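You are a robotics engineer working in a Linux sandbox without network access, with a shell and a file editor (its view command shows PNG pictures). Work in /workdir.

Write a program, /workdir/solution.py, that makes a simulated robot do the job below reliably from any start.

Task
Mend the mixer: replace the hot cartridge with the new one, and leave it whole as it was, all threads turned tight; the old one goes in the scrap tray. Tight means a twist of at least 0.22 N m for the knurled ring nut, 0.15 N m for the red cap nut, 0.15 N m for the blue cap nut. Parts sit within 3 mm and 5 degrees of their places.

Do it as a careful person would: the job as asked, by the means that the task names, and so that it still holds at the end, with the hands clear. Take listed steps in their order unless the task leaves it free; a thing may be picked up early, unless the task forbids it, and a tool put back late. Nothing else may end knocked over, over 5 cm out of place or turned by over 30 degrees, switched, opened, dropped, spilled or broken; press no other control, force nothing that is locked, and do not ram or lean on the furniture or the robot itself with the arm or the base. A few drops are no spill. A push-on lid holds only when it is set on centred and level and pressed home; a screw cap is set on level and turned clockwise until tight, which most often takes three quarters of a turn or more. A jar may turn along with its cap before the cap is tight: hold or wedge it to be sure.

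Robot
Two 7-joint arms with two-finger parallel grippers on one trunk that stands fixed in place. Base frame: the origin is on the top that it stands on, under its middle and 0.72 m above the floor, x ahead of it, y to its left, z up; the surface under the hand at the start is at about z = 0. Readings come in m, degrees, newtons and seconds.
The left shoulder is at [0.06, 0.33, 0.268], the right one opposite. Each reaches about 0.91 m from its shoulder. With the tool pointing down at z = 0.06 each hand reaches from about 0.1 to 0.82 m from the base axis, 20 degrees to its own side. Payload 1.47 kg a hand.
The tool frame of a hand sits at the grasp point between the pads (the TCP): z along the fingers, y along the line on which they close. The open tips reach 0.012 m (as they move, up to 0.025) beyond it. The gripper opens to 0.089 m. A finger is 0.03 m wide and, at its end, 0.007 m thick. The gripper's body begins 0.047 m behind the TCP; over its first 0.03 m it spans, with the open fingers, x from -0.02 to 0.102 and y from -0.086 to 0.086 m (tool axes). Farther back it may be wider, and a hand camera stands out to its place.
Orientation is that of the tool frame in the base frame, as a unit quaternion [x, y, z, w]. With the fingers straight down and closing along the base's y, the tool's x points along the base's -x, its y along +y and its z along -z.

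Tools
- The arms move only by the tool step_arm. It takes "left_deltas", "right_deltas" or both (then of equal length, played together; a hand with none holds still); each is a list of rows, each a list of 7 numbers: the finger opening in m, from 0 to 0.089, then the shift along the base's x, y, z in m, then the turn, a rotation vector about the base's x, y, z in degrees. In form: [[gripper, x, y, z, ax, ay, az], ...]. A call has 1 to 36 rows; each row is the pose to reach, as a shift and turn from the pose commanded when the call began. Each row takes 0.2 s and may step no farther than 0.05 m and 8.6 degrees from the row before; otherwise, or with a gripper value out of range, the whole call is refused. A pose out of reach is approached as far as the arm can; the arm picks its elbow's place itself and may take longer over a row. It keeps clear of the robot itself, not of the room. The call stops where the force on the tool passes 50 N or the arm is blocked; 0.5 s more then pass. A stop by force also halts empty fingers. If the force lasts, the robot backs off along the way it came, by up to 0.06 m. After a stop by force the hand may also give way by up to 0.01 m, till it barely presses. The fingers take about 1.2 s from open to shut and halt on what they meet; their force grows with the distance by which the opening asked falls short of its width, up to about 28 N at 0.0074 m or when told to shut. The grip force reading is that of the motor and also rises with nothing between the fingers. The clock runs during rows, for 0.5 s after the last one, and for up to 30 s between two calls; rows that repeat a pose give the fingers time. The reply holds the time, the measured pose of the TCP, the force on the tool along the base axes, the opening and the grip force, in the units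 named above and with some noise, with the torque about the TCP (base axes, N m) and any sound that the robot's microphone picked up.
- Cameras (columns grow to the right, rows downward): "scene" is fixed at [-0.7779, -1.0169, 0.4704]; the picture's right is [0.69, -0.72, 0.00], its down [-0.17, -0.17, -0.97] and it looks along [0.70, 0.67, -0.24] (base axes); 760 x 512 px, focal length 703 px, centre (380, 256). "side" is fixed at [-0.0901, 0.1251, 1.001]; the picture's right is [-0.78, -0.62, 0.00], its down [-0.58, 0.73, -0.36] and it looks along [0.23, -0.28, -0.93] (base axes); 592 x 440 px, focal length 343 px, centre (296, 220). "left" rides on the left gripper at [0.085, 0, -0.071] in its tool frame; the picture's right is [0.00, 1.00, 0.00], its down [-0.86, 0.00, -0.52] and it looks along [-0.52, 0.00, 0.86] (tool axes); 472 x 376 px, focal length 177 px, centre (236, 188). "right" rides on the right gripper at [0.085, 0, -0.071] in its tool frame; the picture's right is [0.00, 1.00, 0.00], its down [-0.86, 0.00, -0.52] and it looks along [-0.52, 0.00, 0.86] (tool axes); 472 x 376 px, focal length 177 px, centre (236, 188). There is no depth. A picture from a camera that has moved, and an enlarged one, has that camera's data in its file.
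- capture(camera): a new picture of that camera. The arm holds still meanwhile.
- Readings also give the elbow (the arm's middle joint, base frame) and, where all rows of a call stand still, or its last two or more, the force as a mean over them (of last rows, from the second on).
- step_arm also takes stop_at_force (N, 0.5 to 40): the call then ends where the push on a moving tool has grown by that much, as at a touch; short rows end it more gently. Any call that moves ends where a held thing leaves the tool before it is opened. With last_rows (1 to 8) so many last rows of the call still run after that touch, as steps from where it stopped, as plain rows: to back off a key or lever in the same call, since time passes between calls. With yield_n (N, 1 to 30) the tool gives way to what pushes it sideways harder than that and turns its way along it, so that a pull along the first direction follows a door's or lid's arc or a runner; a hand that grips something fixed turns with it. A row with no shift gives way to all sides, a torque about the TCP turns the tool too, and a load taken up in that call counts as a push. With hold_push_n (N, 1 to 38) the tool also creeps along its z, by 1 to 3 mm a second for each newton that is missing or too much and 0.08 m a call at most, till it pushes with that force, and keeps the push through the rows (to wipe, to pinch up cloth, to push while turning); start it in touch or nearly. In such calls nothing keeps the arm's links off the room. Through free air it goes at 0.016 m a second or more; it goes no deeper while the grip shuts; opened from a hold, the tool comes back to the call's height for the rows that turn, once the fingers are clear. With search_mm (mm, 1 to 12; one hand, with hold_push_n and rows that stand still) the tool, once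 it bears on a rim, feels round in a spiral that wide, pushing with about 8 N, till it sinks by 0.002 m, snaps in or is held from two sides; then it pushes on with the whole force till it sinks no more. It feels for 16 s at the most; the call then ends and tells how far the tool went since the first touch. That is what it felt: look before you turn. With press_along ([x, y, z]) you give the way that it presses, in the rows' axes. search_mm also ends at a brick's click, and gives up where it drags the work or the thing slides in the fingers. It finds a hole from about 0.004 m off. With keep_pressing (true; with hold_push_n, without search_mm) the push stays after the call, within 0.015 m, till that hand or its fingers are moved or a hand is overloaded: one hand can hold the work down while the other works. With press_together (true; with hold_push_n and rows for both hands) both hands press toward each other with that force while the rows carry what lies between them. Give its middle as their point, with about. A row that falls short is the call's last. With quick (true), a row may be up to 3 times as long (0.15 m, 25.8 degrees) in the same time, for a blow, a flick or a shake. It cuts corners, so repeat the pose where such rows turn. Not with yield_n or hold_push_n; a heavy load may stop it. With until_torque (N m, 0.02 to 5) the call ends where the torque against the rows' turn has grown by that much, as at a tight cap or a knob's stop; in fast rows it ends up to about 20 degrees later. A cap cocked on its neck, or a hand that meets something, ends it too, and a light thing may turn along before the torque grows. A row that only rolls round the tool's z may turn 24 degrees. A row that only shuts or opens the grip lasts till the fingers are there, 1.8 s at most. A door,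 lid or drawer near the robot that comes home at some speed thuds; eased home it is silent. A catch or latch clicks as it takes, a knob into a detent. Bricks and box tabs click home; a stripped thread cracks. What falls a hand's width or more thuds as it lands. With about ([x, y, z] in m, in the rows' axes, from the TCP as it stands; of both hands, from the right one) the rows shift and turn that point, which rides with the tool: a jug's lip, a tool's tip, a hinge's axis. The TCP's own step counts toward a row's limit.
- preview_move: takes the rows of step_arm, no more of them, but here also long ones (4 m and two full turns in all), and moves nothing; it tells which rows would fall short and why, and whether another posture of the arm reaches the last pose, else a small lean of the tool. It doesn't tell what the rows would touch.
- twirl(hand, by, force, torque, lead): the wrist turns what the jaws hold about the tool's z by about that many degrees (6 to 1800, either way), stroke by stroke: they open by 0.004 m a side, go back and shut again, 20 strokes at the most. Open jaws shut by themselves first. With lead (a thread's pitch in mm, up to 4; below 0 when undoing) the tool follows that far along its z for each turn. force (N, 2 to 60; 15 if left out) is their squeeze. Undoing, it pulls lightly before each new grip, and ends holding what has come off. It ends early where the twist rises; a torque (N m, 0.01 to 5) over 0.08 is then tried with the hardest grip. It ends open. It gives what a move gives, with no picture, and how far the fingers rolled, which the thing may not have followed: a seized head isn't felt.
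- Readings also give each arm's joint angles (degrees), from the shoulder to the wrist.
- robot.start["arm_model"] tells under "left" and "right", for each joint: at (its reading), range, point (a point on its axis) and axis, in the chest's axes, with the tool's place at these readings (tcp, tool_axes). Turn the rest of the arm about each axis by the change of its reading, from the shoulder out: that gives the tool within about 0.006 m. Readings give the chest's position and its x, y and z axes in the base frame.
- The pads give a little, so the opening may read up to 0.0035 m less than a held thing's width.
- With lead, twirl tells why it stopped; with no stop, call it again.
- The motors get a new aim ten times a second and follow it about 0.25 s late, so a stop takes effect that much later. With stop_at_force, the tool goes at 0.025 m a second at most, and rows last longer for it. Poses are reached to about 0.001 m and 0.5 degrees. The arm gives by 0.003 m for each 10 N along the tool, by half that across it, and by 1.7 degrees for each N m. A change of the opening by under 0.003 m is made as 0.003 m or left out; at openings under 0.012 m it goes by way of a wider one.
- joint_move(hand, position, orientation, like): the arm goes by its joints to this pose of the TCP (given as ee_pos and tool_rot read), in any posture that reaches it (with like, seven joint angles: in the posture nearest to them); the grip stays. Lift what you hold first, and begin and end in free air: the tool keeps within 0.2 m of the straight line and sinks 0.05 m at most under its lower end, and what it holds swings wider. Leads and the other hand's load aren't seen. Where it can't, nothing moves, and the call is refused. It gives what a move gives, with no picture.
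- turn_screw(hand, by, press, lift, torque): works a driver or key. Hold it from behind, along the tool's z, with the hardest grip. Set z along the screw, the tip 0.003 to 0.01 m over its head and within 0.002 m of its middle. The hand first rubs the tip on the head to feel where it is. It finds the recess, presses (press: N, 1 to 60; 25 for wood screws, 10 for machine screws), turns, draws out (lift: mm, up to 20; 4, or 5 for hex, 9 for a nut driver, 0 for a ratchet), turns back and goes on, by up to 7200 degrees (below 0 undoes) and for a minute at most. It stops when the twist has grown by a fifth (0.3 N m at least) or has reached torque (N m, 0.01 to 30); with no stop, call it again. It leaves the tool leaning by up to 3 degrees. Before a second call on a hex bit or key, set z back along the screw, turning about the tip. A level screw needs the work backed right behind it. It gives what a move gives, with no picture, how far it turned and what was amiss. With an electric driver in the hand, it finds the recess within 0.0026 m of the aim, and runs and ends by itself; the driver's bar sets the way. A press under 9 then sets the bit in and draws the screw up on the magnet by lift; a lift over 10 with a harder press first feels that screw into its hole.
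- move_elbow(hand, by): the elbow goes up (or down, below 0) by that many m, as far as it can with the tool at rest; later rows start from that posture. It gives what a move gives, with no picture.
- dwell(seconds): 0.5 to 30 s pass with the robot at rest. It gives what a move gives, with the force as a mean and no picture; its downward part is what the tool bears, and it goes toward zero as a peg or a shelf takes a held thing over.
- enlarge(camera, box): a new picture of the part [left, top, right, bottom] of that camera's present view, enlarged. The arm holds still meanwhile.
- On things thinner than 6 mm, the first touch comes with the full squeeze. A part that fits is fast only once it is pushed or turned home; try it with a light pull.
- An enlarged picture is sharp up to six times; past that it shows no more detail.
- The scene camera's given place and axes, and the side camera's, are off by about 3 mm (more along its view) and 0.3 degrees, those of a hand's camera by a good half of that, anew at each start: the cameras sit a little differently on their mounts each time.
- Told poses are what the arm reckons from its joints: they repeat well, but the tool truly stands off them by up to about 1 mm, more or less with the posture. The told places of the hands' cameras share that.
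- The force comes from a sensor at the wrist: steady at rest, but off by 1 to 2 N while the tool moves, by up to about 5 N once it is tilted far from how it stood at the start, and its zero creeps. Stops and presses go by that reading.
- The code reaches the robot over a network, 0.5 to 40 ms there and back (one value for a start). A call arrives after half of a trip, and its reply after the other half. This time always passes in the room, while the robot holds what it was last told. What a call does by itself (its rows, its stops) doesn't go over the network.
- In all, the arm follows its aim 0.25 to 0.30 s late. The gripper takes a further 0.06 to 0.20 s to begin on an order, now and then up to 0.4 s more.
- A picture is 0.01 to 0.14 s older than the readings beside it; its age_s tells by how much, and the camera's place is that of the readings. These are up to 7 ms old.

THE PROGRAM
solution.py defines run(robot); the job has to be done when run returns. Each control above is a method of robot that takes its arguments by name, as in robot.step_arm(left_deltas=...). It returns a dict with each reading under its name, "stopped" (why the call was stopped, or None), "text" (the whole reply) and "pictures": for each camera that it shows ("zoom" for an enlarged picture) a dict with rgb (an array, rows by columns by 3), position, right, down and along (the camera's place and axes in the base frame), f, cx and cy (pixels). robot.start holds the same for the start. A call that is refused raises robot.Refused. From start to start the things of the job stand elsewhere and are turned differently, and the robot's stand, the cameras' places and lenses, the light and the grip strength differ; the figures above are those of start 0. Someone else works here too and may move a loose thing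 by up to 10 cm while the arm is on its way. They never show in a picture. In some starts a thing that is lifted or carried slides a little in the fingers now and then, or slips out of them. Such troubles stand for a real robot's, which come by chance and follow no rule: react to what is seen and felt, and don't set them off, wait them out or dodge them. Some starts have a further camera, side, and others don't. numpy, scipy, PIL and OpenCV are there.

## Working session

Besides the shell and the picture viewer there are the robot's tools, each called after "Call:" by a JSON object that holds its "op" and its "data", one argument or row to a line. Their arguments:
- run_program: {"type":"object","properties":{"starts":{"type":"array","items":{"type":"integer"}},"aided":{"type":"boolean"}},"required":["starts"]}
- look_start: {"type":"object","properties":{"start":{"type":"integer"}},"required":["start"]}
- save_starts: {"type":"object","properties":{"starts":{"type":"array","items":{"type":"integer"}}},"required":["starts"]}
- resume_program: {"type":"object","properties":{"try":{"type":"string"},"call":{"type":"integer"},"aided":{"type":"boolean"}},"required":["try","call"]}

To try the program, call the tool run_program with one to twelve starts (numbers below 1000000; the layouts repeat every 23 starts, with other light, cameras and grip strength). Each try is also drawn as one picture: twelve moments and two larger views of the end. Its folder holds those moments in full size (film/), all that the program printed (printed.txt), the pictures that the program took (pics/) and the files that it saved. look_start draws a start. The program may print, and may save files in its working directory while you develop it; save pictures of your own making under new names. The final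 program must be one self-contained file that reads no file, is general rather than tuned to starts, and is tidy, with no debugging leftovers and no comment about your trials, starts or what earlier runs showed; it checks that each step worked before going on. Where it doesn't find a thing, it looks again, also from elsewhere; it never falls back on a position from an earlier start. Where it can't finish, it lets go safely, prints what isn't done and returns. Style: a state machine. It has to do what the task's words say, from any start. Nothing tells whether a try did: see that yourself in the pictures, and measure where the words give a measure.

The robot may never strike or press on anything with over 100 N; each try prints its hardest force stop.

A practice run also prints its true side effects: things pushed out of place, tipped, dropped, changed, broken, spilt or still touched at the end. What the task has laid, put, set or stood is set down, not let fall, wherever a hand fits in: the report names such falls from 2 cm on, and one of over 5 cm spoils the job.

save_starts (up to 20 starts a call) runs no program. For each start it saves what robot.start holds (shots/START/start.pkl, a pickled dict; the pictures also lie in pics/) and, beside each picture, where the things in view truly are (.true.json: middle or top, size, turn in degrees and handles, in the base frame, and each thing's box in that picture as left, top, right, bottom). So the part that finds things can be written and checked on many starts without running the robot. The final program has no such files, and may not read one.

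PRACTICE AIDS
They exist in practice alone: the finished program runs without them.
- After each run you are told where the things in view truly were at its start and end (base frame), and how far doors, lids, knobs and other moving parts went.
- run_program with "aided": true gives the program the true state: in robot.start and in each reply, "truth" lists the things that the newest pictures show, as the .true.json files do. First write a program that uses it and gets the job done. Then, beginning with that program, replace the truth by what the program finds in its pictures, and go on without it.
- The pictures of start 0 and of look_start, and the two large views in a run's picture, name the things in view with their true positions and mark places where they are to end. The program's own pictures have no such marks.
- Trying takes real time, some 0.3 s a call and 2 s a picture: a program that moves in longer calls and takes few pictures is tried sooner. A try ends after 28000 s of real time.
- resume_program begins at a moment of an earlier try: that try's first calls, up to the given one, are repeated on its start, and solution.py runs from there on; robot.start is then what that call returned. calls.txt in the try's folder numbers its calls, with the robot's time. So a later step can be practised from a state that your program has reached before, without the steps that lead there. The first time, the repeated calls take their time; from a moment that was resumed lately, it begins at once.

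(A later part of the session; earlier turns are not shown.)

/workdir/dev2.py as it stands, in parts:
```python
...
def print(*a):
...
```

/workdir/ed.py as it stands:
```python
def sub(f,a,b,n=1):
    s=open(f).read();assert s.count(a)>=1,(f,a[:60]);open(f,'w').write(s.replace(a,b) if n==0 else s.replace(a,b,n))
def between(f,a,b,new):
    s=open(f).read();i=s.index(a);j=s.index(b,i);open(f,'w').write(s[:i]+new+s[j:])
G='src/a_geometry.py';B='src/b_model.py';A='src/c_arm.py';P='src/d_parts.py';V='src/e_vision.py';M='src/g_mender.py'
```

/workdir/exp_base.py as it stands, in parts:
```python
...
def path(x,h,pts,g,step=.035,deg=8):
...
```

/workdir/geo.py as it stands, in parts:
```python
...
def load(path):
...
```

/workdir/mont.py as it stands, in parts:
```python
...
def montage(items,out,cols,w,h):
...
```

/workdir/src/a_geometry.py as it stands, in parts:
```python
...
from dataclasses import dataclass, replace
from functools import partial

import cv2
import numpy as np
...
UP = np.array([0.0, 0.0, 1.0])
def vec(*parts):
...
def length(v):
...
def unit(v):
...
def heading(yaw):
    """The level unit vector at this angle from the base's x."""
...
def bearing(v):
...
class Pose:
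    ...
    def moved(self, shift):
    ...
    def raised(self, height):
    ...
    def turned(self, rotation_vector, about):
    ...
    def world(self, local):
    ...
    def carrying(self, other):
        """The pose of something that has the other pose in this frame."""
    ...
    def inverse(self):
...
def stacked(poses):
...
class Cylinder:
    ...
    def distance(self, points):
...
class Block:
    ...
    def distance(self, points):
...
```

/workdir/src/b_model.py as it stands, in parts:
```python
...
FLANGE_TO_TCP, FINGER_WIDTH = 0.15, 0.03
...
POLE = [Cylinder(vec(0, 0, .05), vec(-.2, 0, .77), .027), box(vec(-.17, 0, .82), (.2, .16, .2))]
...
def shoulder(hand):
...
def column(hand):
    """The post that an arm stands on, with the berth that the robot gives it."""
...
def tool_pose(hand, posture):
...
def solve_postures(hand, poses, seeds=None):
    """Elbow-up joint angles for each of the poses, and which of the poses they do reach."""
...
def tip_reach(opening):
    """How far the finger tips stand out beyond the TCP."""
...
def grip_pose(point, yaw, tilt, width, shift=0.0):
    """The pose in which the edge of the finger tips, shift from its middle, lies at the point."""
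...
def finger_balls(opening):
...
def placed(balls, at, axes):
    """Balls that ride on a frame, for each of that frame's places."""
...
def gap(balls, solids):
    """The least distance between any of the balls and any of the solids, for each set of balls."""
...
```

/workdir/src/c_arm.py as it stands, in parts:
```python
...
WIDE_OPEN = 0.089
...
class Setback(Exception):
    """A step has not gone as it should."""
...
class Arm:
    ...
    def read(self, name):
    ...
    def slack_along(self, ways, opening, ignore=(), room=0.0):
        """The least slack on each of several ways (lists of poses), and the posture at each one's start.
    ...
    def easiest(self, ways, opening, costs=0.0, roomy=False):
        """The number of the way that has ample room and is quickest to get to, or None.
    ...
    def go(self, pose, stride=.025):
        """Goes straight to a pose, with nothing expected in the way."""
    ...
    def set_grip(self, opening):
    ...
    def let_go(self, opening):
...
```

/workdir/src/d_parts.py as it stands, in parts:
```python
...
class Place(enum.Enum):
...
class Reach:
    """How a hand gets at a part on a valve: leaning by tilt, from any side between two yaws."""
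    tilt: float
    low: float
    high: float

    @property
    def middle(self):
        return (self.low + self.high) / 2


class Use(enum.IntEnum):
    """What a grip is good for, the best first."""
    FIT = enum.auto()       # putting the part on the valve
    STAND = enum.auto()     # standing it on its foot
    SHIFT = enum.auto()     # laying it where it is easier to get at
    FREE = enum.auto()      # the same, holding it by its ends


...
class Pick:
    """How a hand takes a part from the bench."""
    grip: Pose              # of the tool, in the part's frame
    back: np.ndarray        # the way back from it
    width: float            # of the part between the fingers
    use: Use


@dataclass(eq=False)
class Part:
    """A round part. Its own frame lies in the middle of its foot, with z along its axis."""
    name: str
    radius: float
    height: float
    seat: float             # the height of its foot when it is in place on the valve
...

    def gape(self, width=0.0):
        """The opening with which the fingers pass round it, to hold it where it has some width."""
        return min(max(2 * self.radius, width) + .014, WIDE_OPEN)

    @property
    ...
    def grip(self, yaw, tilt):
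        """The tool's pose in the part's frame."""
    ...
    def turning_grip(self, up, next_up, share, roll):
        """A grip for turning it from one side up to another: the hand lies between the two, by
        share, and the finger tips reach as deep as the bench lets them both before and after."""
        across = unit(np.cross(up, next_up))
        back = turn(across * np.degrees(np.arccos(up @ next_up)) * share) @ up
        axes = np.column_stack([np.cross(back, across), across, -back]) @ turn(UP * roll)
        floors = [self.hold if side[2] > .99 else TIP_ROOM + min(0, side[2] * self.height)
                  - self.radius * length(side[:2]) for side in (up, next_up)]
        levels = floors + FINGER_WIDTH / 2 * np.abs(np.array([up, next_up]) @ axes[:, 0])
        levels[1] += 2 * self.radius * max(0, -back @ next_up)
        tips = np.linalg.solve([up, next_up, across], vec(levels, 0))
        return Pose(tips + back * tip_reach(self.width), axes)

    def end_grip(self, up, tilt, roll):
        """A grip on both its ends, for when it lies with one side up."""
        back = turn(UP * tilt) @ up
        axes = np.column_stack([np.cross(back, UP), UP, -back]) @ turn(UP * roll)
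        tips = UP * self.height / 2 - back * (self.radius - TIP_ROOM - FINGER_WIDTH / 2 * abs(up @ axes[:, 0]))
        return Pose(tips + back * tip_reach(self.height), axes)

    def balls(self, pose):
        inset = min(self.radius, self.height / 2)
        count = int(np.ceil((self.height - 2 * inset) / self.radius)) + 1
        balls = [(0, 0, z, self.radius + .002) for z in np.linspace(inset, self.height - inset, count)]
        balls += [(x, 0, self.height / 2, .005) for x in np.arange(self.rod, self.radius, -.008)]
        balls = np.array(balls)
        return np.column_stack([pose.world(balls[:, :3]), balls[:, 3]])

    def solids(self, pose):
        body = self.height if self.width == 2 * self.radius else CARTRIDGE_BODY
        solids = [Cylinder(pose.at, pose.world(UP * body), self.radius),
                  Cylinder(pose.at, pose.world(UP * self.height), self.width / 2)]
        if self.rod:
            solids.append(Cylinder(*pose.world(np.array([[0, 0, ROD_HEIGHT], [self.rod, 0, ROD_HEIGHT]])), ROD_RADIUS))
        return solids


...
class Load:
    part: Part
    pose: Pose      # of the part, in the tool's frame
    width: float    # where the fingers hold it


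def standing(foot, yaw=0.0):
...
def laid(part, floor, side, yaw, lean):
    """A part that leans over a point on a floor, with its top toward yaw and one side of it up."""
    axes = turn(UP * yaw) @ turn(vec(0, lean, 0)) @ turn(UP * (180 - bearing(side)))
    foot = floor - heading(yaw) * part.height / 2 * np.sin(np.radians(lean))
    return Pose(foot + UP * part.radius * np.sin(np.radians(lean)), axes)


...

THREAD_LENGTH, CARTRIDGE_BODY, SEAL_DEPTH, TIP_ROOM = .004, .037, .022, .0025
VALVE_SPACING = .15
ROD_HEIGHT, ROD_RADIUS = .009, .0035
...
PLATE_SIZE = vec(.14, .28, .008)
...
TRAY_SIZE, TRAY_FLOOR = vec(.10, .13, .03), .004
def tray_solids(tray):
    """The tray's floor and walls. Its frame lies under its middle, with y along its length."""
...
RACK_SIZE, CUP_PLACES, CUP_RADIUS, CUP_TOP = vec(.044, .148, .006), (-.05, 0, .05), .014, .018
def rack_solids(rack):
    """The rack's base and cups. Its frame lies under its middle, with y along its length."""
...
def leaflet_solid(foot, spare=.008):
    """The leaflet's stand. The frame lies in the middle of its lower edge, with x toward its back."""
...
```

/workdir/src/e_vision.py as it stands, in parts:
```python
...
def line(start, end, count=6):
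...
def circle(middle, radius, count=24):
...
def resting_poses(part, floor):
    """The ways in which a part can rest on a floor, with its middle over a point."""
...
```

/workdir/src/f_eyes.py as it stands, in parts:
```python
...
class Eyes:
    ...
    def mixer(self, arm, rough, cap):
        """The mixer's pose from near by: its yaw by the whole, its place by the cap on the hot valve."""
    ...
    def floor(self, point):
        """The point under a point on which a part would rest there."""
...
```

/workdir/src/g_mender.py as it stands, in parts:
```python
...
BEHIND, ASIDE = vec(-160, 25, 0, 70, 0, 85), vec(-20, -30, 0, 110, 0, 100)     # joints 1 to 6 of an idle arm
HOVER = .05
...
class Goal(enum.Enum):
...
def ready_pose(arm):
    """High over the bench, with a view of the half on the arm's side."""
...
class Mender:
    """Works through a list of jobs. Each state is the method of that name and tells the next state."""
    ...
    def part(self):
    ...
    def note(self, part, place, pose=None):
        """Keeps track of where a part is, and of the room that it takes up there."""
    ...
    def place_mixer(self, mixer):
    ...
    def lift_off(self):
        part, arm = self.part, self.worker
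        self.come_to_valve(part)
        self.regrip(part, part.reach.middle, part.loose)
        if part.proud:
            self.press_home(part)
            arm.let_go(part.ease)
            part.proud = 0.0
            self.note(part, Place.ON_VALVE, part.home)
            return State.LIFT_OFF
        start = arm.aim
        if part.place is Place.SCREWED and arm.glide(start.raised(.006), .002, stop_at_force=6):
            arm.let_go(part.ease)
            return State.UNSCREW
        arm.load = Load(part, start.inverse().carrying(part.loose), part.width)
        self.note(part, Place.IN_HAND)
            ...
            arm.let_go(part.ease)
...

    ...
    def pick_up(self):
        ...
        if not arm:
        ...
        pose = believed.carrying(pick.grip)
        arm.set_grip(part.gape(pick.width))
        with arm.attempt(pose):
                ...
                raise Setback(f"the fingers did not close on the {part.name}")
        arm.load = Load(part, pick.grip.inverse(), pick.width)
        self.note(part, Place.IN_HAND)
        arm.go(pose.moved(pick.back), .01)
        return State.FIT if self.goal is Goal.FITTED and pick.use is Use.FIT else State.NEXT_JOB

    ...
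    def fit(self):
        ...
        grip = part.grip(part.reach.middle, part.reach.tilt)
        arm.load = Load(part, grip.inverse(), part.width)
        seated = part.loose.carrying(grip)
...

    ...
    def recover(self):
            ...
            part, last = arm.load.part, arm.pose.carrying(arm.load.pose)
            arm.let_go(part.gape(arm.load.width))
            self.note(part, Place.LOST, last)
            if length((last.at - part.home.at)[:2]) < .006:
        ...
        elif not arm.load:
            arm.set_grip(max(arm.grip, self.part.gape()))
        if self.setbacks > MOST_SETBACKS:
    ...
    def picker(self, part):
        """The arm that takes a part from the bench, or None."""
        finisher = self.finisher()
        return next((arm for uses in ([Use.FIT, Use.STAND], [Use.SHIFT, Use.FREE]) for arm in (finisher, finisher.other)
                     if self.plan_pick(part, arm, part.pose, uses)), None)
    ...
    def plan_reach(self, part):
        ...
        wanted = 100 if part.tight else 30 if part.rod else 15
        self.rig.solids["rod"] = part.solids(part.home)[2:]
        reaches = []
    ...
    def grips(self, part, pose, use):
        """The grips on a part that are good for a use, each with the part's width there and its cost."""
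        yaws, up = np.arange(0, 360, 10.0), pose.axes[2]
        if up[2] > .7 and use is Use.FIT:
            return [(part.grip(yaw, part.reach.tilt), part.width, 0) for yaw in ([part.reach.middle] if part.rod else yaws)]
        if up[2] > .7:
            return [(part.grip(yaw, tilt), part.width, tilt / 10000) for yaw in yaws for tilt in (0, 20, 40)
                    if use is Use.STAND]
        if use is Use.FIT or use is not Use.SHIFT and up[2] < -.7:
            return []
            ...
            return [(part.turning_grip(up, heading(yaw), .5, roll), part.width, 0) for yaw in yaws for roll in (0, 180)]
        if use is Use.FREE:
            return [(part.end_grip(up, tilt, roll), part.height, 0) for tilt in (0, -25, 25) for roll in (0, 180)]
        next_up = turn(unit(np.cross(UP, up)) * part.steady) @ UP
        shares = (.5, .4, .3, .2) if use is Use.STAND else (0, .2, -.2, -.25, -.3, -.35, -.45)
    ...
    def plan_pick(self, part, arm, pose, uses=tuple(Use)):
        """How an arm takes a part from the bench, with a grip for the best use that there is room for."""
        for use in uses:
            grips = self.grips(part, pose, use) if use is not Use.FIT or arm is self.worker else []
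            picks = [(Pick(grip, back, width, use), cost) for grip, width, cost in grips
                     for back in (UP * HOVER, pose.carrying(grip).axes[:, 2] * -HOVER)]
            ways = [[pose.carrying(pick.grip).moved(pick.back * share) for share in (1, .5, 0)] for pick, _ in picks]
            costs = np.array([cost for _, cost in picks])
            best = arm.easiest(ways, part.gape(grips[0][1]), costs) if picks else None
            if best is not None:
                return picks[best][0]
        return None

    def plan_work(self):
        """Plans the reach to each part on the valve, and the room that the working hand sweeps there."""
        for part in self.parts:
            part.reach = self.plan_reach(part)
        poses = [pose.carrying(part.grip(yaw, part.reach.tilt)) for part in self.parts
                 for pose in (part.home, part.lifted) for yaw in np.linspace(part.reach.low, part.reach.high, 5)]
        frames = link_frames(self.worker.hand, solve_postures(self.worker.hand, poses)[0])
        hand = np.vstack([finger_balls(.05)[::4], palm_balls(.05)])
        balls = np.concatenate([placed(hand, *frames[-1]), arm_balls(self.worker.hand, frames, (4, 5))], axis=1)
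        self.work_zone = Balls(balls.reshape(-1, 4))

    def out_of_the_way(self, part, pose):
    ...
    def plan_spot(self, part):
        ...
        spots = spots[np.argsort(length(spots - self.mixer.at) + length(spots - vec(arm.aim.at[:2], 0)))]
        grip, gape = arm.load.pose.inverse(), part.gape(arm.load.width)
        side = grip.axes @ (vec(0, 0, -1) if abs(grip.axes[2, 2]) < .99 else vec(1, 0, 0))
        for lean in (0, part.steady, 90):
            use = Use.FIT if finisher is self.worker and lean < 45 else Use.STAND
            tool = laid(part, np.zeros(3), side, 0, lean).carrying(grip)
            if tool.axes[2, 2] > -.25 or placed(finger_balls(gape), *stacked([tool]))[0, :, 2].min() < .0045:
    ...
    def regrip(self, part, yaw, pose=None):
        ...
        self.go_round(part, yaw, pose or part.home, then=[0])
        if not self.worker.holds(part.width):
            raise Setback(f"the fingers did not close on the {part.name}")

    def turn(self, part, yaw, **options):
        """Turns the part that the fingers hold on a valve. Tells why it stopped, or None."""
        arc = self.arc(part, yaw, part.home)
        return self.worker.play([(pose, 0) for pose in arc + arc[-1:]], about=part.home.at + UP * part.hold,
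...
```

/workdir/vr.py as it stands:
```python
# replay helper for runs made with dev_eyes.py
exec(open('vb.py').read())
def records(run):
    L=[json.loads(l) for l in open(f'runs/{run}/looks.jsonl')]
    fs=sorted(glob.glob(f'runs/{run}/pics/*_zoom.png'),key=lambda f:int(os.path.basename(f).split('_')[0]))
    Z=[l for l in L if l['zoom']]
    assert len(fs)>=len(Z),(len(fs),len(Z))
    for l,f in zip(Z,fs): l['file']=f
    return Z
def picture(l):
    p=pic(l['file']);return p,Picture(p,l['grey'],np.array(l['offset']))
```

```bash
cd /workdir && cat > mc.py <<'E'
"""How often can a fallen part be got at?"""
import pickle,json,glob,time,sys,os,cv2
import numpy as np;np.set_printoptions(precision=3,suppress=True,linewidth=200)
for f in sorted(glob.glob('src/[a-g]_*.py')): exec(compile(open(f).read(),f,'exec'))
def things(k):
    T={}
    for j in (k+23,k):
        for f in glob.glob(f'shots/{j}/pics/*.true.json'):
            for t in json.load(open(f))['things']: T[t['name']]=t
    return T
class Kin:
    class Refused(Exception): pass
    def __init__(s,k): s.start=pickle.load(open(f'shots/{k}/start.pkl','rb'))
def setup(k):
    R=Kin(k);m=Mender(R);T=things(k);ty=T['scrap tray']['centre'][1];mixer=standing(vec(.065,ty+.375,0))
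    m.tray=standing(vec(.235,ty,0));L=T['leaflet'];y=L['yaw']+90;rack=standing(vec(.235,ty+.6,0))
    m.leaflet=standing(vec(L['centre'][:2],0)-heading(y)*.0985,y)
    m.rig.solids.update(tray=tray_solids(m.tray),leaflet=[leaflet_solid(m.leaflet)],rack=rack_solids(rack))
    m.place_mixer(mixer);mid=mixer.world(vec(0,-.075,0))
    near,m.worker=sorted(m.rig.arms.values(),key=lambda arm:length(shoulder(arm.hand)-mid));m.arm=m.worker
    m.eyes.floors={'plate':(standing(mid),PLATE_SIZE),'tray':(m.tray,vec(TRAY_SIZE[:2],TRAY_FLOOR)),'rack':(rack,RACK_SIZE)}
    m.eyes.bare_spots=lambda:np.array([(x,y,0) for x in np.arange(.16,.44,.02) for y in np.arange(-.6,.6,.02) if abs(y-mid[1])<.6])
    m.rig.reading=dict(m.rig.reading)
    for a in m.rig.arms.values():
        q=solve_postures(a.hand,[ready_pose(a)])[0][0] if a is m.worker else vec(BEHIND,0);p=tool_pose(a.hand,q);a.stowed=a is not m.worker;a.aim=p
        m.rig.reading.update({a.hand+'_ee_pos':p.at,a.hand+'_tool_rot':Rotation.from_matrix(p.axes).as_quat(),a.hand+'_joint angles':q})
    m.plan_work();m.mid=mid;return m
def skin(p):
    pts=[circle(UP*z,p.radius if z<=CARTRIDGE_BODY or p.width==2*p.radius else .004,12) for z in np.linspace(0,p.height,7)]
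    if p.rod: pts.append(line((0,0,.009),(p.rod,0,.009)))
    return np.vstack(pts)
def clear(m,p,pose):
    S=[s for n,ss in m.rig.solids.items() if n!=p.name for s in ss]+POLE+column('left')+column('right')
    X=pose.world(skin(p));return min(s.distance(X).min() for s in S)>-.0006
def fall(m,p,rng):
    while True:
        pt=vec(rng.uniform(.02,.34),m.mid[1]+rng.uniform(-.35,.22),0);fl=m.eyes.floor(pt);P=resting_poses(p,fl)
        kind='lie' if 'cart' in p.name else 'up' if p.rod else rng.choice(['up','down','lie'])
        pose=P[rng.integers(len(P))] if p.rod else P[0] if kind=='up' else P[1] if kind=='down' else P[rng.integers(2,len(P))]
        if not clear(m,p,pose): continue
        d=unit(np.cross(UP,pose.axes[:,2])) if kind=='lie' else heading(rng.uniform(0,360))
        for _ in range(int(rng.uniform(0,.1 if kind=='lie' else .04)/.002)):
            q=pose.moved(d*.002)
            if not clear(m,p,q) or m.eyes.floor(q.world(UP*p.height/2))[2]!=fl[2]: break
            pose=q
        if pose.at[0]>-.03: return kind,pose
def cases(layouts=(2,8,0,13),n=12):
    rng=np.random.default_rng(0)
    for k in layouts:
        m=setup(k)
        for i,p in enumerate(m.parts):
            if i==4: continue
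            for j,o in enumerate(m.parts): 
                m.rig.solids[o.name]=o.solids(o.home) if (j>i and j<5) else []
                o.place=Place.ON_VALVE
            m.jobs=[(Goal.FITTED,p)]
            for _ in range(n*(2 if i==5 else 1)):
                kind,pose=fall(m,p,rng);m.note(p,Place.ON_BENCH,pose);yield k,m,p,kind,pose
if __name__=='__main__':
    from collections import Counter
    C=Counter();N=Counter();t=time.time();bad=[]
    for k,m,p,kind,pose in cases():
        a=m.picker(p);N[p.name,kind]+=1
        if not a: C[p.name,kind]+=1;bad.append((k,p.name,kind,pose.world(UP*p.height/2)-m.mid,round(bearing(pose.axes[:,0 if p.rod else 2]))))
    print({k:f'{C[k]}/{N[k]}' for k in N},sum(C.values()),sum(N.values()),time.time()-t)
    if 'v' in sys.argv: [print(*b) for b in bad]
E
python3 mc.py v
```

```text
{('red cap nut', np.str_('up')): '5/15', ('red cap nut', np.str_('down')): '5/16', ('red cap nut', np.str_('lie')): '7/17', ('lever', 'up'): '9/48', ('shroud', np.str_('lie')): '5/15', ('shroud', np.str_('up')): '1/14', ('shroud', np.str_('down')): '3/19', ('ring nut', np.str_('down')): '2/14', ('ring nut', np.str_('lie')): '5/17', ('ring nut', np.str_('up')): '2/17', ('new cartridge', 'lie'): '20/96'} 64 288 40.836233377456665
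2 red cap nut down [ 0.188 -0.04   0.008] -90
2 red cap nut down [ 0.152 -0.048  0.008] -90
2 red cap nut up [0.079 0.156 0.008] 0
2 lever up [ 0.135 -0.108  0.009] -20
2 lever up [ 0.151 -0.092  0.009] 50
2 lever up [ 0.116 -0.148  0.009] -160
2 shroud up [ 0.128 -0.048  0.018] 0
2 shroud lie [ 0.029 -0.144  0.031] -120
2 shroud down [0.092 0.083 0.018] -90
2 ring nut down [ 0.137 -0.073  0.013] -90
2 ring nut lie [0.19  0.122 0.019] -105
2 new cartridge lie [ 0.155 -0.031  0.01 ] -15
2 new cartridge lie [ 0.179 -0.074  0.01 ] 90
2 new cartridge lie [-0.019 -0.197  0.01 ] 30
2 new cartridge lie [ 0.202 -0.026  0.01 ] -90
2 new cartridge lie [-0.014 -0.178  0.01 ] 75
2 new cartridge lie [0.093 0.041 0.01 ] 120
8 red cap nut up [0.077 0.168 0.008] 0
8 red cap nut down [ 0.175 -0.016  0.008] -90
8 red cap nut up [ 0.012 -0.109  0.016] 0
8 red cap nut lie [ 0.186 -0.062  0.012] 165
8 red cap nut lie [0.227 0.157 0.012] 15
8 lever up [ 0.186 -0.097  0.009] 100
8 shroud lie [0.044 0.121 0.031] 30
8 ring nut lie [0.119 0.032 0.019] 150
8 ring nut lie [ 0.124 -0.04   0.019] -15
8 new cartridge lie [ 0.216 -0.03   0.01 ] -75
8 new cartridge lie [ 0.156 -0.35   0.014] 180
8 new cartridge lie [0.107 0.022 0.01 ] 150
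8 new cartridge lie [0.223 0.168 0.01 ] -105
8 new cartridge lie [ 0.197 -0.036  0.01 ] -135
0 red cap nut lie [ 0.218 -0.192  0.012] 45
0 red cap nut lie [ 0.137 -0.338  0.016] 90
0 red cap nut down [ 0.207 -0.217  0.008] -90
0 red cap nut up [ 0.238 -0.162  0.008] 0
0 red cap nut lie [-0.028 -0.004  0.02 ] 45
0 lever up [-0.008  0.112  0.017] 10
0 lever up [ 0.103 -0.145  0.009] -130
0 shroud lie [ 0.052 -0.285  0.023] -15
0 shroud down [ 0.123 -0.176  0.018] -90
0 shroud lie [ 0.025 -0.279  0.023] 15
0 shroud lie [-0.019 -0.262  0.023] 30
0 ring nut up [ 0.061 -0.031  0.021] 0
0 ring nut lie [0.014 0.118 0.027] 180
0 new cartridge lie [ 0.189 -0.147  0.01 ] -15
0 new cartridge lie [ 0.08  -0.293  0.01 ] -30
0 new cartridge lie [ 0.076 -0.163  0.01 ] 75
0 new cartridge lie [0.05  0.149 0.01 ] 180
0 new cartridge lie [0.027 0.067 0.018] 90
13 red cap nut up [ 0.11  -0.116  0.008] 0
13 red cap nut lie [0.082 0.035 0.012] 150
13 red cap nut lie [ 0.222 -0.08   0.012] 30
13 red cap nut down [-0.007 -0.122  0.016] -90
13 lever up [ 0.195 -0.075  0.009] 120
13 lever up [ 0.142 -0.337  0.013] 100
13 lever up [0.054 0.127 0.017] -120
13 shroud down [0.044 0.038 0.026] -90
13 ring nut up [ 0.144 -0.26   0.017] 0
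13 ring nut down [ 0.214 -0.058  0.013] -90
13 ring nut lie [ 0.083 -0.106  0.019] 105
13 new cartridge lie [ 0.24  -0.304  0.01 ] 105
13 new cartridge lie [0.032 0.075 0.018] 120
13 new cartridge lie [ 0.137 -0.134  0.01 ] 60
13 new cartridge lie [ 0.013 -0.101  0.018] 30
```

```bash
cd /workdir && cat > mc2.py <<'E'
exec(open('mc.py').read().split("if __name__")[0])
def free_grips(m,p,pose):
    up=pose.axes[:,2];mid=pose.world(UP*p.height/2);out={}
    def low(axes,at,w,level):
        b=placed(finger_balls(w),at[None],axes[None])[0];return level-(b[:,2]-b[:,3]).min()
    if abs(up[2])>.7:
        floor=mid[2]-p.height/2
        for yaw in range(0,360,15):
            for tilt in (0,20,40,55):
                for sh in (0,-.01,.01):
                    for lev in (floor+.0025,floor+p.height-.007):
                        g=grip_pose(mid,yaw,tilt,p.width,0)
                        g=g.raised(low(g.axes,g.at,p.width,lev)).moved(heading(yaw)*(sh-.008*(tilt>0)))
                        out.setdefault(p.width,[]).append(g)
    else:
        floor=mid[2]-p.radius
        spots=[(p.height/2,p.width)] if p.width==2*p.radius else [(z,.02) for z in(-.005,.005,.018,.03)]+[(z,.008) for z in(.063,.075,.085)]
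        if p.width==2*p.radius: spots+=[(p.height/2+s,p.width) for s in(-p.height/2-.005,p.height/2+.005)]
        for z,w in spots:
            for flip in (0,180):
                for tilt in (-50,-25,0,25,50):
                    for roll in (0,-15,15,-30,30):
                        g=grip_pose(pose.world(UP*z),bearing(up)+flip,tilt,w);g=g.turned(up*roll,pose.world(UP*z))
                        k=low(g.axes,g.at,w+.006,floor+.002);g=g.moved(g.axes[:,2]*k/g.axes[2,2])
                        if (g.world(UP*tip_reach(w))-pose.world(UP*z))@g.axes[:,2]+.015*abs(np.sin(np.radians(tilt)))>.002: out.setdefault(w,[]).append(g)
        out[p.height+1e-5]=[pose.carrying(p.end_grip(pose.axes[2],t,r)) for t in(0,-25,25,-45,45) for r in(0,180)]
    return out
def can_grip(m,p,pose):
    for w,G in free_grips(m,p,pose).items():
        ways=[[g.moved(b*s) for s in(1,.5,0)] for g in G for b in(UP*.05,g.axes[:,2]*-.05)]
        for a in m.rig.arms.values():
            if a.slack_along(ways,w+.007,ignore=[p.name])[0].max()>=0: return True
    return False
def room(m,p,pose):
    S=[s for n,ss in m.rig.solids.items() if n not in(p.name,'table') for s in ss]+POLE+column('left')+column('right')
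    X=pose.world(skin(p));X=X+UP*.001;return min(s.distance(X).min() for s in S)
def can_push(m,p,pose,top=False):
    X=pose.world(skin(p));mid=pose.world(UP*p.height/2);r0=min(room(m,p,pose),0)-.0008;floor=X[:,2].min();ok=False
    for L in(.025,.05):
      for yaw in range(0,360,15):
        d=heading(yaw)
        if any(room(m,p,pose.moved(d*s))<r0 for s in np.arange(.005,L+.001,.005)): continue
        lateral=np.abs((X-mid)@np.cross(UP,d))<.009
        c=mid+d*(((X[lateral]-mid)@d).min()-.003);ways=[]
        for y2 in range(0,360,30):
            for tilt in(0,25,45):
                g=grip_pose(c,y2,tilt,0);b=placed(finger_balls(0),*stacked([g]))[0]
                if top:
                    k=b[np.argmin(b[:,2]-b[:,3]+1e-3*length(b[:,:2]-c[:2]))];g=g.moved(vec(mid[:2],X[:,2].max())-k[:3]+UP*k[3])
                else:
                    g=g.raised((floor+mid[2])/2-(b[:,2]-b[:,3]).min());b=placed(finger_balls(0),*stacked([g]))[0];b=b[b[:,2]<X[:,2].max()]
                    g=g.moved(d*-((b[:,:3]-c)@d+b[:,3]).max())
                ways.append([g.raised(.05),g.raised(.025),g.moved(d*L).raised(.03),g.moved(d*L),g.moved(d*L/2),g])
        if any(a.slack_along(ways,0,ignore=[p.name])[0].max()>=0 for a in m.rig.arms.values()):
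            q=pose.moved(d*L);q=q.raised(m.eyes.floor(q.world(UP*p.height/2))[2]-floor)
            m.note(p,Place.ON_BENCH,q);ok=m.picker(p);m.note(p,Place.ON_BENCH,pose)
            if ok: return True
    return False
from collections import Counter
C=Counter();t=time.time()
for k,m,p,kind,pose in cases():
    if not m.picker(p):
        r=(can_grip(m,p,pose),can_push(m,p,pose),can_push(m,p,pose,True));C[r]+=1
        if not r[0]: print(k,p.name,kind,pose.world(UP*p.height/2)-m.mid,round(bearing(pose.axes[:,0 if p.rod else 2])),r)
print(C,time.time()-t)
E
python3 mc2.py
```

```text
2 red cap nut down [ 0.152 -0.048  0.008] -90 (False, False, False)
2 lever up [ 0.135 -0.108  0.009] -20 (False, False, False)
2 lever up [ 0.151 -0.092  0.009] 50 (False, False, False)
2 new cartridge lie [ 0.155 -0.031  0.01 ] -15 (False, False, False)
2 new cartridge lie [ 0.179 -0.074  0.01 ] 90 (False, False, False)
2 new cartridge lie [ 0.202 -0.026  0.01 ] -90 (False, True, True)
8 red cap nut up [0.077 0.168 0.008] 0 (False, False, False)
8 red cap nut up [ 0.012 -0.109  0.016] 0 (False, False, False)
8 red cap nut lie [ 0.186 -0.062  0.012] 165 (False, False, True)
8 shroud lie [0.044 0.121 0.031] 30 (False, False, False)
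8 ring nut lie [0.119 0.032 0.019] 150 (False, True, True)
8 ring nut lie [ 0.124 -0.04   0.019] -15 (False, False, True)
0 red cap nut lie [ 0.137 -0.338  0.016] 90 (False, False, True)
0 red cap nut up [ 0.238 -0.162  0.008] 0 (False, False, False)
0 red cap nut lie [-0.028 -0.004  0.02 ] 45 (False, False, True)
0 lever up [-0.008  0.112  0.017] 10 (False, False, False)
0 lever up [ 0.103 -0.145  0.009] -130 (False, False, False)
0 new cartridge lie [ 0.076 -0.163  0.01 ] 75 (False, False, False)
0 new cartridge lie [0.027 0.067 0.018] 90 (False, False, False)
13 red cap nut up [ 0.11  -0.116  0.008] 0 (False, False, False)
13 red cap nut lie [0.082 0.035 0.012] 150 (False, False, True)
13 red cap nut down [-0.007 -0.122  0.016] -90 (False, False, False)
13 lever up [0.054 0.127 0.017] -120 (False, False, False)
Counter({(False, False, False): 16, (True, True, True): 15, (True, False, True): 14, (True, False, False): 11, (False, False, True): 5, (False, True, True): 2, (True, True, False): 1}) 176.66374230384827
```

```bash
cd /workdir && grep -n 'def gap' -A10 src/*.py | cut -d- -f3-; cat > t7.py <<'E'
from ed import *
between(P,"    def end_grip(self","    def balls(self, pose):",'''    def odd_grips(self, up):
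        """All manner of grips, with their widths and costs, for lifting it with any side up from a tight corner."""
        sides = [side for side in (heading(bearing(up) + yaw) for yaw in range(0, 360, 15)) if abs(side @ up) < .55]
        holds = [(z, 2 * self.radius if z < CARTRIDGE_BODY else self.width, side) for side in sides
                 for z in np.linspace(.005, self.height - .005, 2 + int(self.height / .025))]
        holds += [(self.height / 2, self.height, UP * sign) for sign in (-1, 1) if abs(up[2]) < .7]
        for (z, width, across), tilt, shift in product(holds, (0, -25, 25, -50, 50), (0, -.01, .01)):
            back = turn(across * tilt) @ unit(up - across * (up @ across))
            axes = np.column_stack([np.cross(back, across), across, -back])
            point = UP * z + axes[:, 0] * shift
            corner = np.abs(up @ axes) @ vec(FINGER_WIDTH / 2, width / 2 + .01, 0)
            depth = min(.005, (point @ up - corner - self.underside(up) - TIP_ROOM) / (back @ up))
            if depth > .002:
                cost = abs(shift) / 4 + (1 - back @ up) / 100 + abs(across @ up) / 100
                yield Pose(point + back * (tip_reach(width) - depth), axes), width, cost

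    def underside(self, up):
        """The level of its lowest point, with some side up."""
        return min(0, up[2] * self.height) - self.radius * length(up[:2])

''')
sub(P,'''        floors = [self.hold if side[2] > .99 else TIP_ROOM + min(0, side[2] * self.height)
                  - self.radius * length(side[:2]) for side in (up, next_up)]
''','''        floors = [self.hold if side[2] > .99 else TIP_ROOM + self.underside(side) for side in (up, next_up)]
''')
sub(P,'''    def gape(self, width=0.0):
        """The opening with which the fingers pass round it, to hold it where it has some width."""
        return min(max(2 * self.radius, width) + .014, WIDE_OPEN)
''','''    @property
    def gape(self):
        """The opening with which the fingers pass round it."""
        return 2 * self.radius + .014
''')
sub(P,"    FREE = enum.auto()      # the same, holding it by its ends\n","    FREE = enum.auto()      # the same, from a tight corner\n")
sub(P,"    width: float            # of the part between the fingers\n","    width: float            # of the part between the fingers\n    gape: float             # their opening on the way there\n")
sub(P,"    width: float    # where the fingers hold it\n","    width: float    # where the fingers hold it\n    gape: float     # the opening that lets it go\n")
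sub(P,'''    foot = floor - heading(yaw) * part.height / 2 * np.sin(np.radians(lean))
    return Pose(foot + UP * part.radius * np.sin(np.radians(lean)), axes)
''','''    return Pose(floor - axes[:, 2] * (1, 1, 0) * part.height / 2 - UP * part.underside(axes[2]), axes)
''')
between(P,"        body = self.height if self.width","        return solids\n",'''        solids = [Cylinder(pose.at, pose.world(UP * self.height), self.width / 2)]
        if self.height > CARTRIDGE_BODY:
            solids += [Cylinder(pose.at, pose.world(UP * top), radius)
                       for top, radius in ((CARTRIDGE_BODY, self.radius), (SEAL_TOP, SEAL_RADIUS))]
        if self.rod:
            solids.append(Cylinder(*pose.world(np.array([[0, 0, ROD_HEIGHT], [self.rod, 0, ROD_HEIGHT]])), ROD_RADIUS))
''')
sub(P,"THREAD_LENGTH, CARTRIDGE_BODY, SEAL_DEPTH, TIP_ROOM = .004, .037, .022, .0025","THREAD_LENGTH, TIP_ROOM = .004, .0025\nCARTRIDGE_BODY, SEAL_TOP, SEAL_RADIUS, PUSH_FIT = .037, .047, .007, .022")
sub(M,"SEAL_DEPTH","PUSH_FIT")
sub(M,'part.solids(part.home)[2:]','part.solids(part.home)[1:] if part.rod else []')
sub(G,"from functools import partial\n","from functools import partial\nfrom itertools import product\n")
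sub(M,"arm.set_grip(part.gape(pick.width))","arm.set_grip(pick.gape)")
sub(M,"arm.let_go(part.gape(arm.load.width))\n            self.note(part, Place.LOST, last)","arm.let_go(arm.load.gape)\n            self.note(part, Place.LOST, last)")
sub(M,"self.part.gape()","self.part.gape")
sub(M,"        arm.let_go(part.gape(arm.load.width))\n","        arm.let_go(arm.load.gape)\n")
sub(M,"grip, gape = arm.load.pose.inverse(), part.gape(arm.load.width)","grip, gape = arm.load.pose.inverse(), arm.load.gape")
sub(M,"Load(part, pick.grip.inverse(), pick.width)","Load(part, pick.grip.inverse(), pick.width, pick.gape)")
sub(M,"Load(part, grip.inverse(), part.width)","Load(part, grip.inverse(), part.width, part.gape)")
sub(M,"Load(part, start.inverse().carrying(part.loose), part.width)","Load(part, start.inverse().carrying(part.loose), part.width, part.gape)")
sub(M,'''        if use is Use.FREE:
            return [(part.end_grip(up, tilt, roll), part.height, 0) for tilt in (0, -25, 25) for roll in (0, 180)]
''','')
sub(M,'''        yaws, up = np.arange(0, 360, 10.0), pose.axes[2]
''','''        yaws, up = np.arange(0, 360, 10.0), pose.axes[2]
        if use is Use.FREE:
            return list(part.odd_grips(up))
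''')
sub(M,"use is not Use.SHIFT and up[2] < -.7","use is Use.STAND and up[2] < -.7")
between(M,"        for use in uses:\n            grips =","    def plan_work(self):",'''        for use in uses:
            grips = self.grips(part, pose, use) if use is not Use.FIT or arm is self.worker else []
            for width in sorted({width for _, width, _ in grips}):
                gape = width + .008 if use is Use.FREE else part.gape
                picks = [(Pick(grip, back, width, gape, use), cost) for grip, held, cost in grips if held == width
                         for back in (UP * HOVER, pose.carrying(grip).axes[:, 2] * -HOVER)]
                picks = list(compress(picks, self.comes_free(part, pose, [pick.back for pick, _ in picks])))
                ways = [[pose.carrying(pick.grip).moved(pick.back * share) for share in (1, .5, 0)] for pick, _ in picks]
                best = arm.easiest(ways, gape, costs=np.array([cost for _, cost in picks])) if picks else None
                if best is not None:
                    return picks[best][0]
        return None

    def comes_free(self, part, pose, backs):
        """Along which of the ways back a part gets away from what stands by it."""
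        balls = part.balls(pose)
        shifts = np.pad(backs, ((0, 0), (0, 1)))[:, None, None] * np.linspace(.2, 1, 5)[:, None, None]
        ways = (balls + shifts).reshape(len(backs), -1, 4)
        return np.all([gap(ways, [solid]) > min(gap(balls, [solid]), 0) - .003
                       for name, solids in self.rig.solids.items() if name != part.name for solid in solids], axis=0)

''')
sub(G,"from itertools import product\n","from itertools import compress, product\n")
sub(M,'''        for lean in (0, part.steady, 90):
            use = Use.FIT if finisher is self.worker and lean < 45 else Use.STAND
''','''        for lean in (0, part.steady, 90, 180):
            use = Use.FIT if finisher is self.worker and lean < 45 else Use.STAND if lean <= 90 else Use.SHIFT
''')
sub(M,"([Use.FIT, Use.STAND], [Use.SHIFT, Use.FREE])","([Use.FIT, Use.STAND], [Use.SHIFT], [Use.FREE])")
sub(M,'''        if not self.worker.holds(part.width):
            raise Setback(f"the fingers did not close on the {part.name}")

    def turn''','''        if not self.worker.holds(part.width):
            if part.place is Place.ON_VALVE and self.worker.opening < part.width:
                self.note(part, Place.LOST)
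            raise Setback(f"the fingers did not close on the {part.name}")

    def turn''')
E
python3 t7.py; python3 mc.py v
```

```text
src/b_model.py:148:def gap(balls, solids):
    """The least distance between any of the balls and any of the solids, for each set of balls."""
    gaps = [np.min(solid.distance(balls[..., :3]) - balls[..., 3], axis=-1) for solid in solids]
    return np.min(gaps + [np.ones(balls.shape[:-2])], axis=0)



src/d_parts.py:72:    def gape(self, width=0.0):
        """The opening with which the fingers pass round it, to hold it where it has some width."""
        return min(max(2 * self.radius, width) + .014, WIDE_OPEN)

    @property
    def ease(self):
        """The opening with which they just clear it where they hold it."""
        return self.width + .009

    def grip(self, yaw, tilt):
        """The tool's pose in the part's frame."""
{('red cap nut', np.str_('up')): '5/15', ('red cap nut', np.str_('down')): '4/16', ('red cap nut', np.str_('lie')): '4/17', ('lever', 'up'): '11/48', ('shroud', np.str_('lie')): '2/15', ('shroud', np.str_('up')): '0/14', ('shroud', np.str_('down')): '0/19', ('ring nut', np.str_('down')): '0/14', ('ring nut', np.str_('lie')): '1/17', ('ring nut', np.str_('up')): '1/17', ('new cartridge', 'lie'): '18/96'} 46 288 59.43907952308655
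2 red cap nut down [ 0.188 -0.04   0.008] -90
2 red cap nut down [ 0.152 -0.048  0.008] -90
2 red cap nut up [0.079 0.156 0.008] 0
2 lever up [ 0.135 -0.108  0.009] -20
2 lever up [ 0.151 -0.092  0.009] 50
2 lever up [ 0.116 -0.148  0.009] -160
2 new cartridge lie [0.145 0.    0.01 ] -90
2 new cartridge lie [ 0.15  -0.013  0.01 ] 30
2 new cartridge lie [ 0.124 -0.003  0.01 ] 30
2 new cartridge lie [ 0.155 -0.031  0.01 ] -15
2 new cartridge lie [ 0.179 -0.074  0.01 ] 90
2 new cartridge lie [-0.019 -0.197  0.01 ] 30
2 new cartridge lie [ 0.202 -0.026  0.01 ] -90
2 new cartridge lie [-0.014 -0.178  0.01 ] 75
2 new cartridge lie [0.173 0.021 0.01 ] -135
2 new cartridge lie [0.093 0.041 0.01 ] 120
8 red cap nut up [0.077 0.168 0.008] 0
8 red cap nut down [ 0.175 -0.016  0.008] -90
8 red cap nut up [ 0.012 -0.109  0.016] 0
8 red cap nut lie [ 0.186 -0.062  0.012] 165
8 lever up [ 0.186 -0.097  0.009] 100
8 lever up [ 0.205 -0.03   0.009] 160
8 shroud lie [0.044 0.121 0.031] 30
8 new cartridge lie [0.107 0.022 0.01 ] 150
8 new cartridge lie [ 0.197 -0.036  0.01 ] -135
0 red cap nut lie [ 0.137 -0.338  0.016] 90
0 red cap nut up [ 0.238 -0.162  0.008] 0
0 red cap nut lie [-0.028 -0.004  0.02 ] 45
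0 lever up [-0.008  0.112  0.017] 10
0 lever up [0.075 0.046 0.017] -110
0 lever up [ 0.103 -0.145  0.009] -130
0 shroud lie [-0.019 -0.262  0.023] 30
0 ring nut lie [0.014 0.118 0.027] 180
0 new cartridge lie [ 0.08  -0.293  0.01 ] -30
0 new cartridge lie [ 0.14  -0.111  0.01 ] -15
0 new cartridge lie [ 0.076 -0.163  0.01 ] 75
0 new cartridge lie [0.027 0.067 0.018] 90
13 red cap nut up [ 0.11  -0.116  0.008] 0
13 red cap nut lie [0.082 0.035 0.012] 150
13 red cap nut down [-0.007 -0.122  0.016] -90
13 lever up [ 0.195 -0.075  0.009] 120
13 lever up [ 0.142 -0.337  0.013] 100
13 lever up [0.054 0.127 0.017] -120
13 ring nut up [ 0.144 -0.26   0.017] 0
13 new cartridge lie [ 0.104 -0.021  0.01 ] 75
13 new cartridge lie [ 0.137 -0.134  0.01 ] 60
```

```bash
cd /workdir && cat > t7.py <<'E'
from ed import *
between(P,"        holds = [(z, 2 * self.radius if","            corner = ",'''        holds = [(UP * z, 2 * self.radius if z < CARTRIDGE_BODY else self.width, side) for side in sides
                 for z in np.linspace(.005, self.height - .005, 2 + int(self.height / .025))]
        for sign in (-1, 1):
            holds += [(UP * self.height / 2, self.height, UP * sign)] * bool(abs(up[2]) < .7)
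            holds += [(vec(x, 0, ROD_HEIGHT), 2 * ROD_RADIUS, vec(0, sign, 0)) for x in np.arange(.035, self.rod, .018)]
        for (middle, width, across), tilt, shift in product(holds, (0, -25, 25, -50, 50), (0, -.01, .01)):
            back = turn(across * tilt) @ unit(up - across * (up @ across))
            axes = np.column_stack([np.cross(back, across), across, -back])
            point = middle + axes[:, 0] * shift
''')
sub(P,"    back: np.ndarray        # the way back from it\n","    back: np.ndarray        # the way back from it\n    slide: np.ndarray       # how the part is first drawn from under something\n")
between(M,"        for use in uses:\n            grips =","    def plan_work(self):",'''        for use in uses:
            grips = self.grips(part, pose, use) if use is not Use.FIT or arm is self.worker else []
            slides = self.slides(part, pose) if use is Use.FREE else [np.zeros(3)]
            for slide, width in product(slides, sorted({width for _, width, _ in grips})):
                gape = width + .008 if use is Use.FREE else part.gape
                picks = [(Pick(grip, back, slide, width, gape, use), cost) for grip, held, cost in grips
                         if held == width for back in (UP * HOVER, pose.carrying(grip).axes[:, 2] * -HOVER)]
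                picks = list(compress(picks, self.comes_free(part, pose.moved(slide), [pick.back for pick, _ in picks])))
                ways = [[pose.carrying(pick.grip).moved(shift) for shift in pick.way] for pick, _ in picks]
                best = arm.easiest(ways, gape, costs=np.array([cost for _, cost in picks])) if picks else None
                if best is not None:
                    return picks[best][0]
        return None

    def comes_free(self, part, pose, shifts):
        """Along which of the shifts a part gets away from what stands by it."""
        balls = part.balls(pose)
        steps = np.pad(shifts, ((0, 0), (0, 1)))[:, None, None] * np.linspace(.1, 1, 10)[:, None, None]
        ways = (balls + steps).reshape(len(shifts), -1, 4)
        return np.all([gap(ways, [solid]) > min(gap(balls, [solid]), 0) - .003
                       for name, solids in self.rig.solids.items() if name != part.name for solid in solids], axis=0)

    def slides(self, part, pose):
        """No shift at all, and the shortest level ones after which a part can be lifted straight up."""
        shifts = [heading(yaw) * far for far in (.015, .03, .05, .075) for yaw in range(0, 360, 30)]
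        return [np.zeros(3)] + [shift for shift in compress(shifts, self.comes_free(part, pose, shifts))
                                if self.comes_free(part, pose.moved(shift), [UP * HOVER])][:4]

''')
sub(P,'''    use: Use


@dataclass(eq=False)''','''    use: Use

    @property
    def way(self):
        """The shifts of the tool that have to be clear."""
        return [self.back, self.back / 2] + [self.slide + self.back, self.slide] * bool(self.slide.any()) + [np.zeros(3)]


@dataclass(eq=False)''')
sub(M,"        arm.go(pose.moved(pick.back), .01)\n","        if pick.slide.any():\n            arm.go(pose.moved(pick.slide), .004)\n        arm.go(pose.moved(pick.slide + pick.back), .01)\n")
E
python3 t7.py; python3 mc.py v
```

```text
{('red cap nut', np.str_('up')): '5/15', ('red cap nut', np.str_('down')): '3/16', ('red cap nut', np.str_('lie')): '4/17', ('lever', 'up'): '7/48', ('shroud', np.str_('lie')): '2/15', ('shroud', np.str_('up')): '0/14', ('shroud', np.str_('down')): '0/19', ('ring nut', np.str_('down')): '0/14', ('ring nut', np.str_('lie')): '1/17', ('ring nut', np.str_('up')): '1/17', ('new cartridge', 'lie'): '12/96'} 35 288 110.46908903121948
2 red cap nut down [ 0.188 -0.04   0.008] -90
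2 red cap nut down [ 0.152 -0.048  0.008] -90
2 red cap nut up [0.079 0.156 0.008] 0
2 lever up [ 0.135 -0.108  0.009] -20
2 lever up [ 0.151 -0.092  0.009] 50
2 new cartridge lie [ 0.15  -0.013  0.01 ] 30
2 new cartridge lie [ 0.155 -0.031  0.01 ] -15
2 new cartridge lie [ 0.179 -0.074  0.01 ] 90
2 new cartridge lie [-0.019 -0.197  0.01 ] 30
2 new cartridge lie [ 0.202 -0.026  0.01 ] -90
2 new cartridge lie [-0.014 -0.178  0.01 ] 75
2 new cartridge lie [0.173 0.021 0.01 ] -135
8 red cap nut up [0.077 0.168 0.008] 0
8 red cap nut up [ 0.012 -0.109  0.016] 0
8 red cap nut lie [ 0.186 -0.062  0.012] 165
8 lever up [ 0.186 -0.097  0.009] 100
8 lever up [ 0.205 -0.03   0.009] 160
8 shroud lie [0.044 0.121 0.031] 30
8 new cartridge lie [0.107 0.022 0.01 ] 150
0 red cap nut lie [ 0.137 -0.338  0.016] 90
0 red cap nut up [ 0.238 -0.162  0.008] 0
0 red cap nut lie [-0.028 -0.004  0.02 ] 45
0 lever up [ 0.103 -0.145  0.009] -130
0 shroud lie [-0.019 -0.262  0.023] 30
0 ring nut lie [0.014 0.118 0.027] 180
0 new cartridge lie [ 0.08  -0.293  0.01 ] -30
0 new cartridge lie [ 0.14  -0.111  0.01 ] -15
0 new cartridge lie [ 0.076 -0.163  0.01 ] 75
0 new cartridge lie [0.027 0.067 0.018] 90
13 red cap nut up [ 0.11  -0.116  0.008] 0
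13 red cap nut lie [0.082 0.035 0.012] 150
13 red cap nut down [-0.007 -0.122  0.016] -90
13 lever up [ 0.142 -0.337  0.013] 100
13 lever up [0.054 0.127 0.017] -120
13 ring nut up [ 0.144 -0.26   0.017] 0
```

```bash
cd /workdir && cat > t7.py <<'E'
exec(open('vr.py').read())
ims=[];seen={}
for run in sorted(os.path.basename(r) for r in glob.glob('runs/030_*'))+['029_start50']:
    for l in records(run):
        if not l['tag'].startswith('locate'): continue
        n=l['tag'][7:]
        if 'cart' in n: continue
        ts=[t for t in l['truth'] if t['name']==NAMES[n] and t['centre'][2]<.04]
        if ts and ts[0]['tilt']>20:
            key=(run,n,round(ts[0]['centre'][0],2),ts[0]['tilt']);seen[key]=seen.get(key,0)+1
            if seen[key]<=2: ims.append((l['file'],f"{run[-2:]} {l['n']} {n} {ts[0]['tilt']}"))
print(seen)
for run,n,a in (('030_start61','ring nut',470),('030_start59','shroud',440),('030_start57','ring nut',0),('030_start56','lever',340)):
    Z=[l for l in records(run) if l['tag']=='locate '+n and l['n']>a];print(run,len(Z))
    ims+=[(l['file'],f"{run[-2:]} {l['n']} {n} {[t['tilt'] for t in l['truth'] if t['name']==NAMES[n]]}") for l in Z[:4]]
montage(ims,'v/a.png',7,220,176)
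E
python3 t7.py
```

```text
{('030_start52', 'lever', 0.21, 90): 25, ('030_start59', 'red cap nut', 0.17, 180): 1, ('030_start69', 'shroud', 0.15, 166): 1, ('029_start50', 'ring nut', 0.36, 90): 1}
030_start61 14
030_start59 6
030_start57 1
030_start56 15
```

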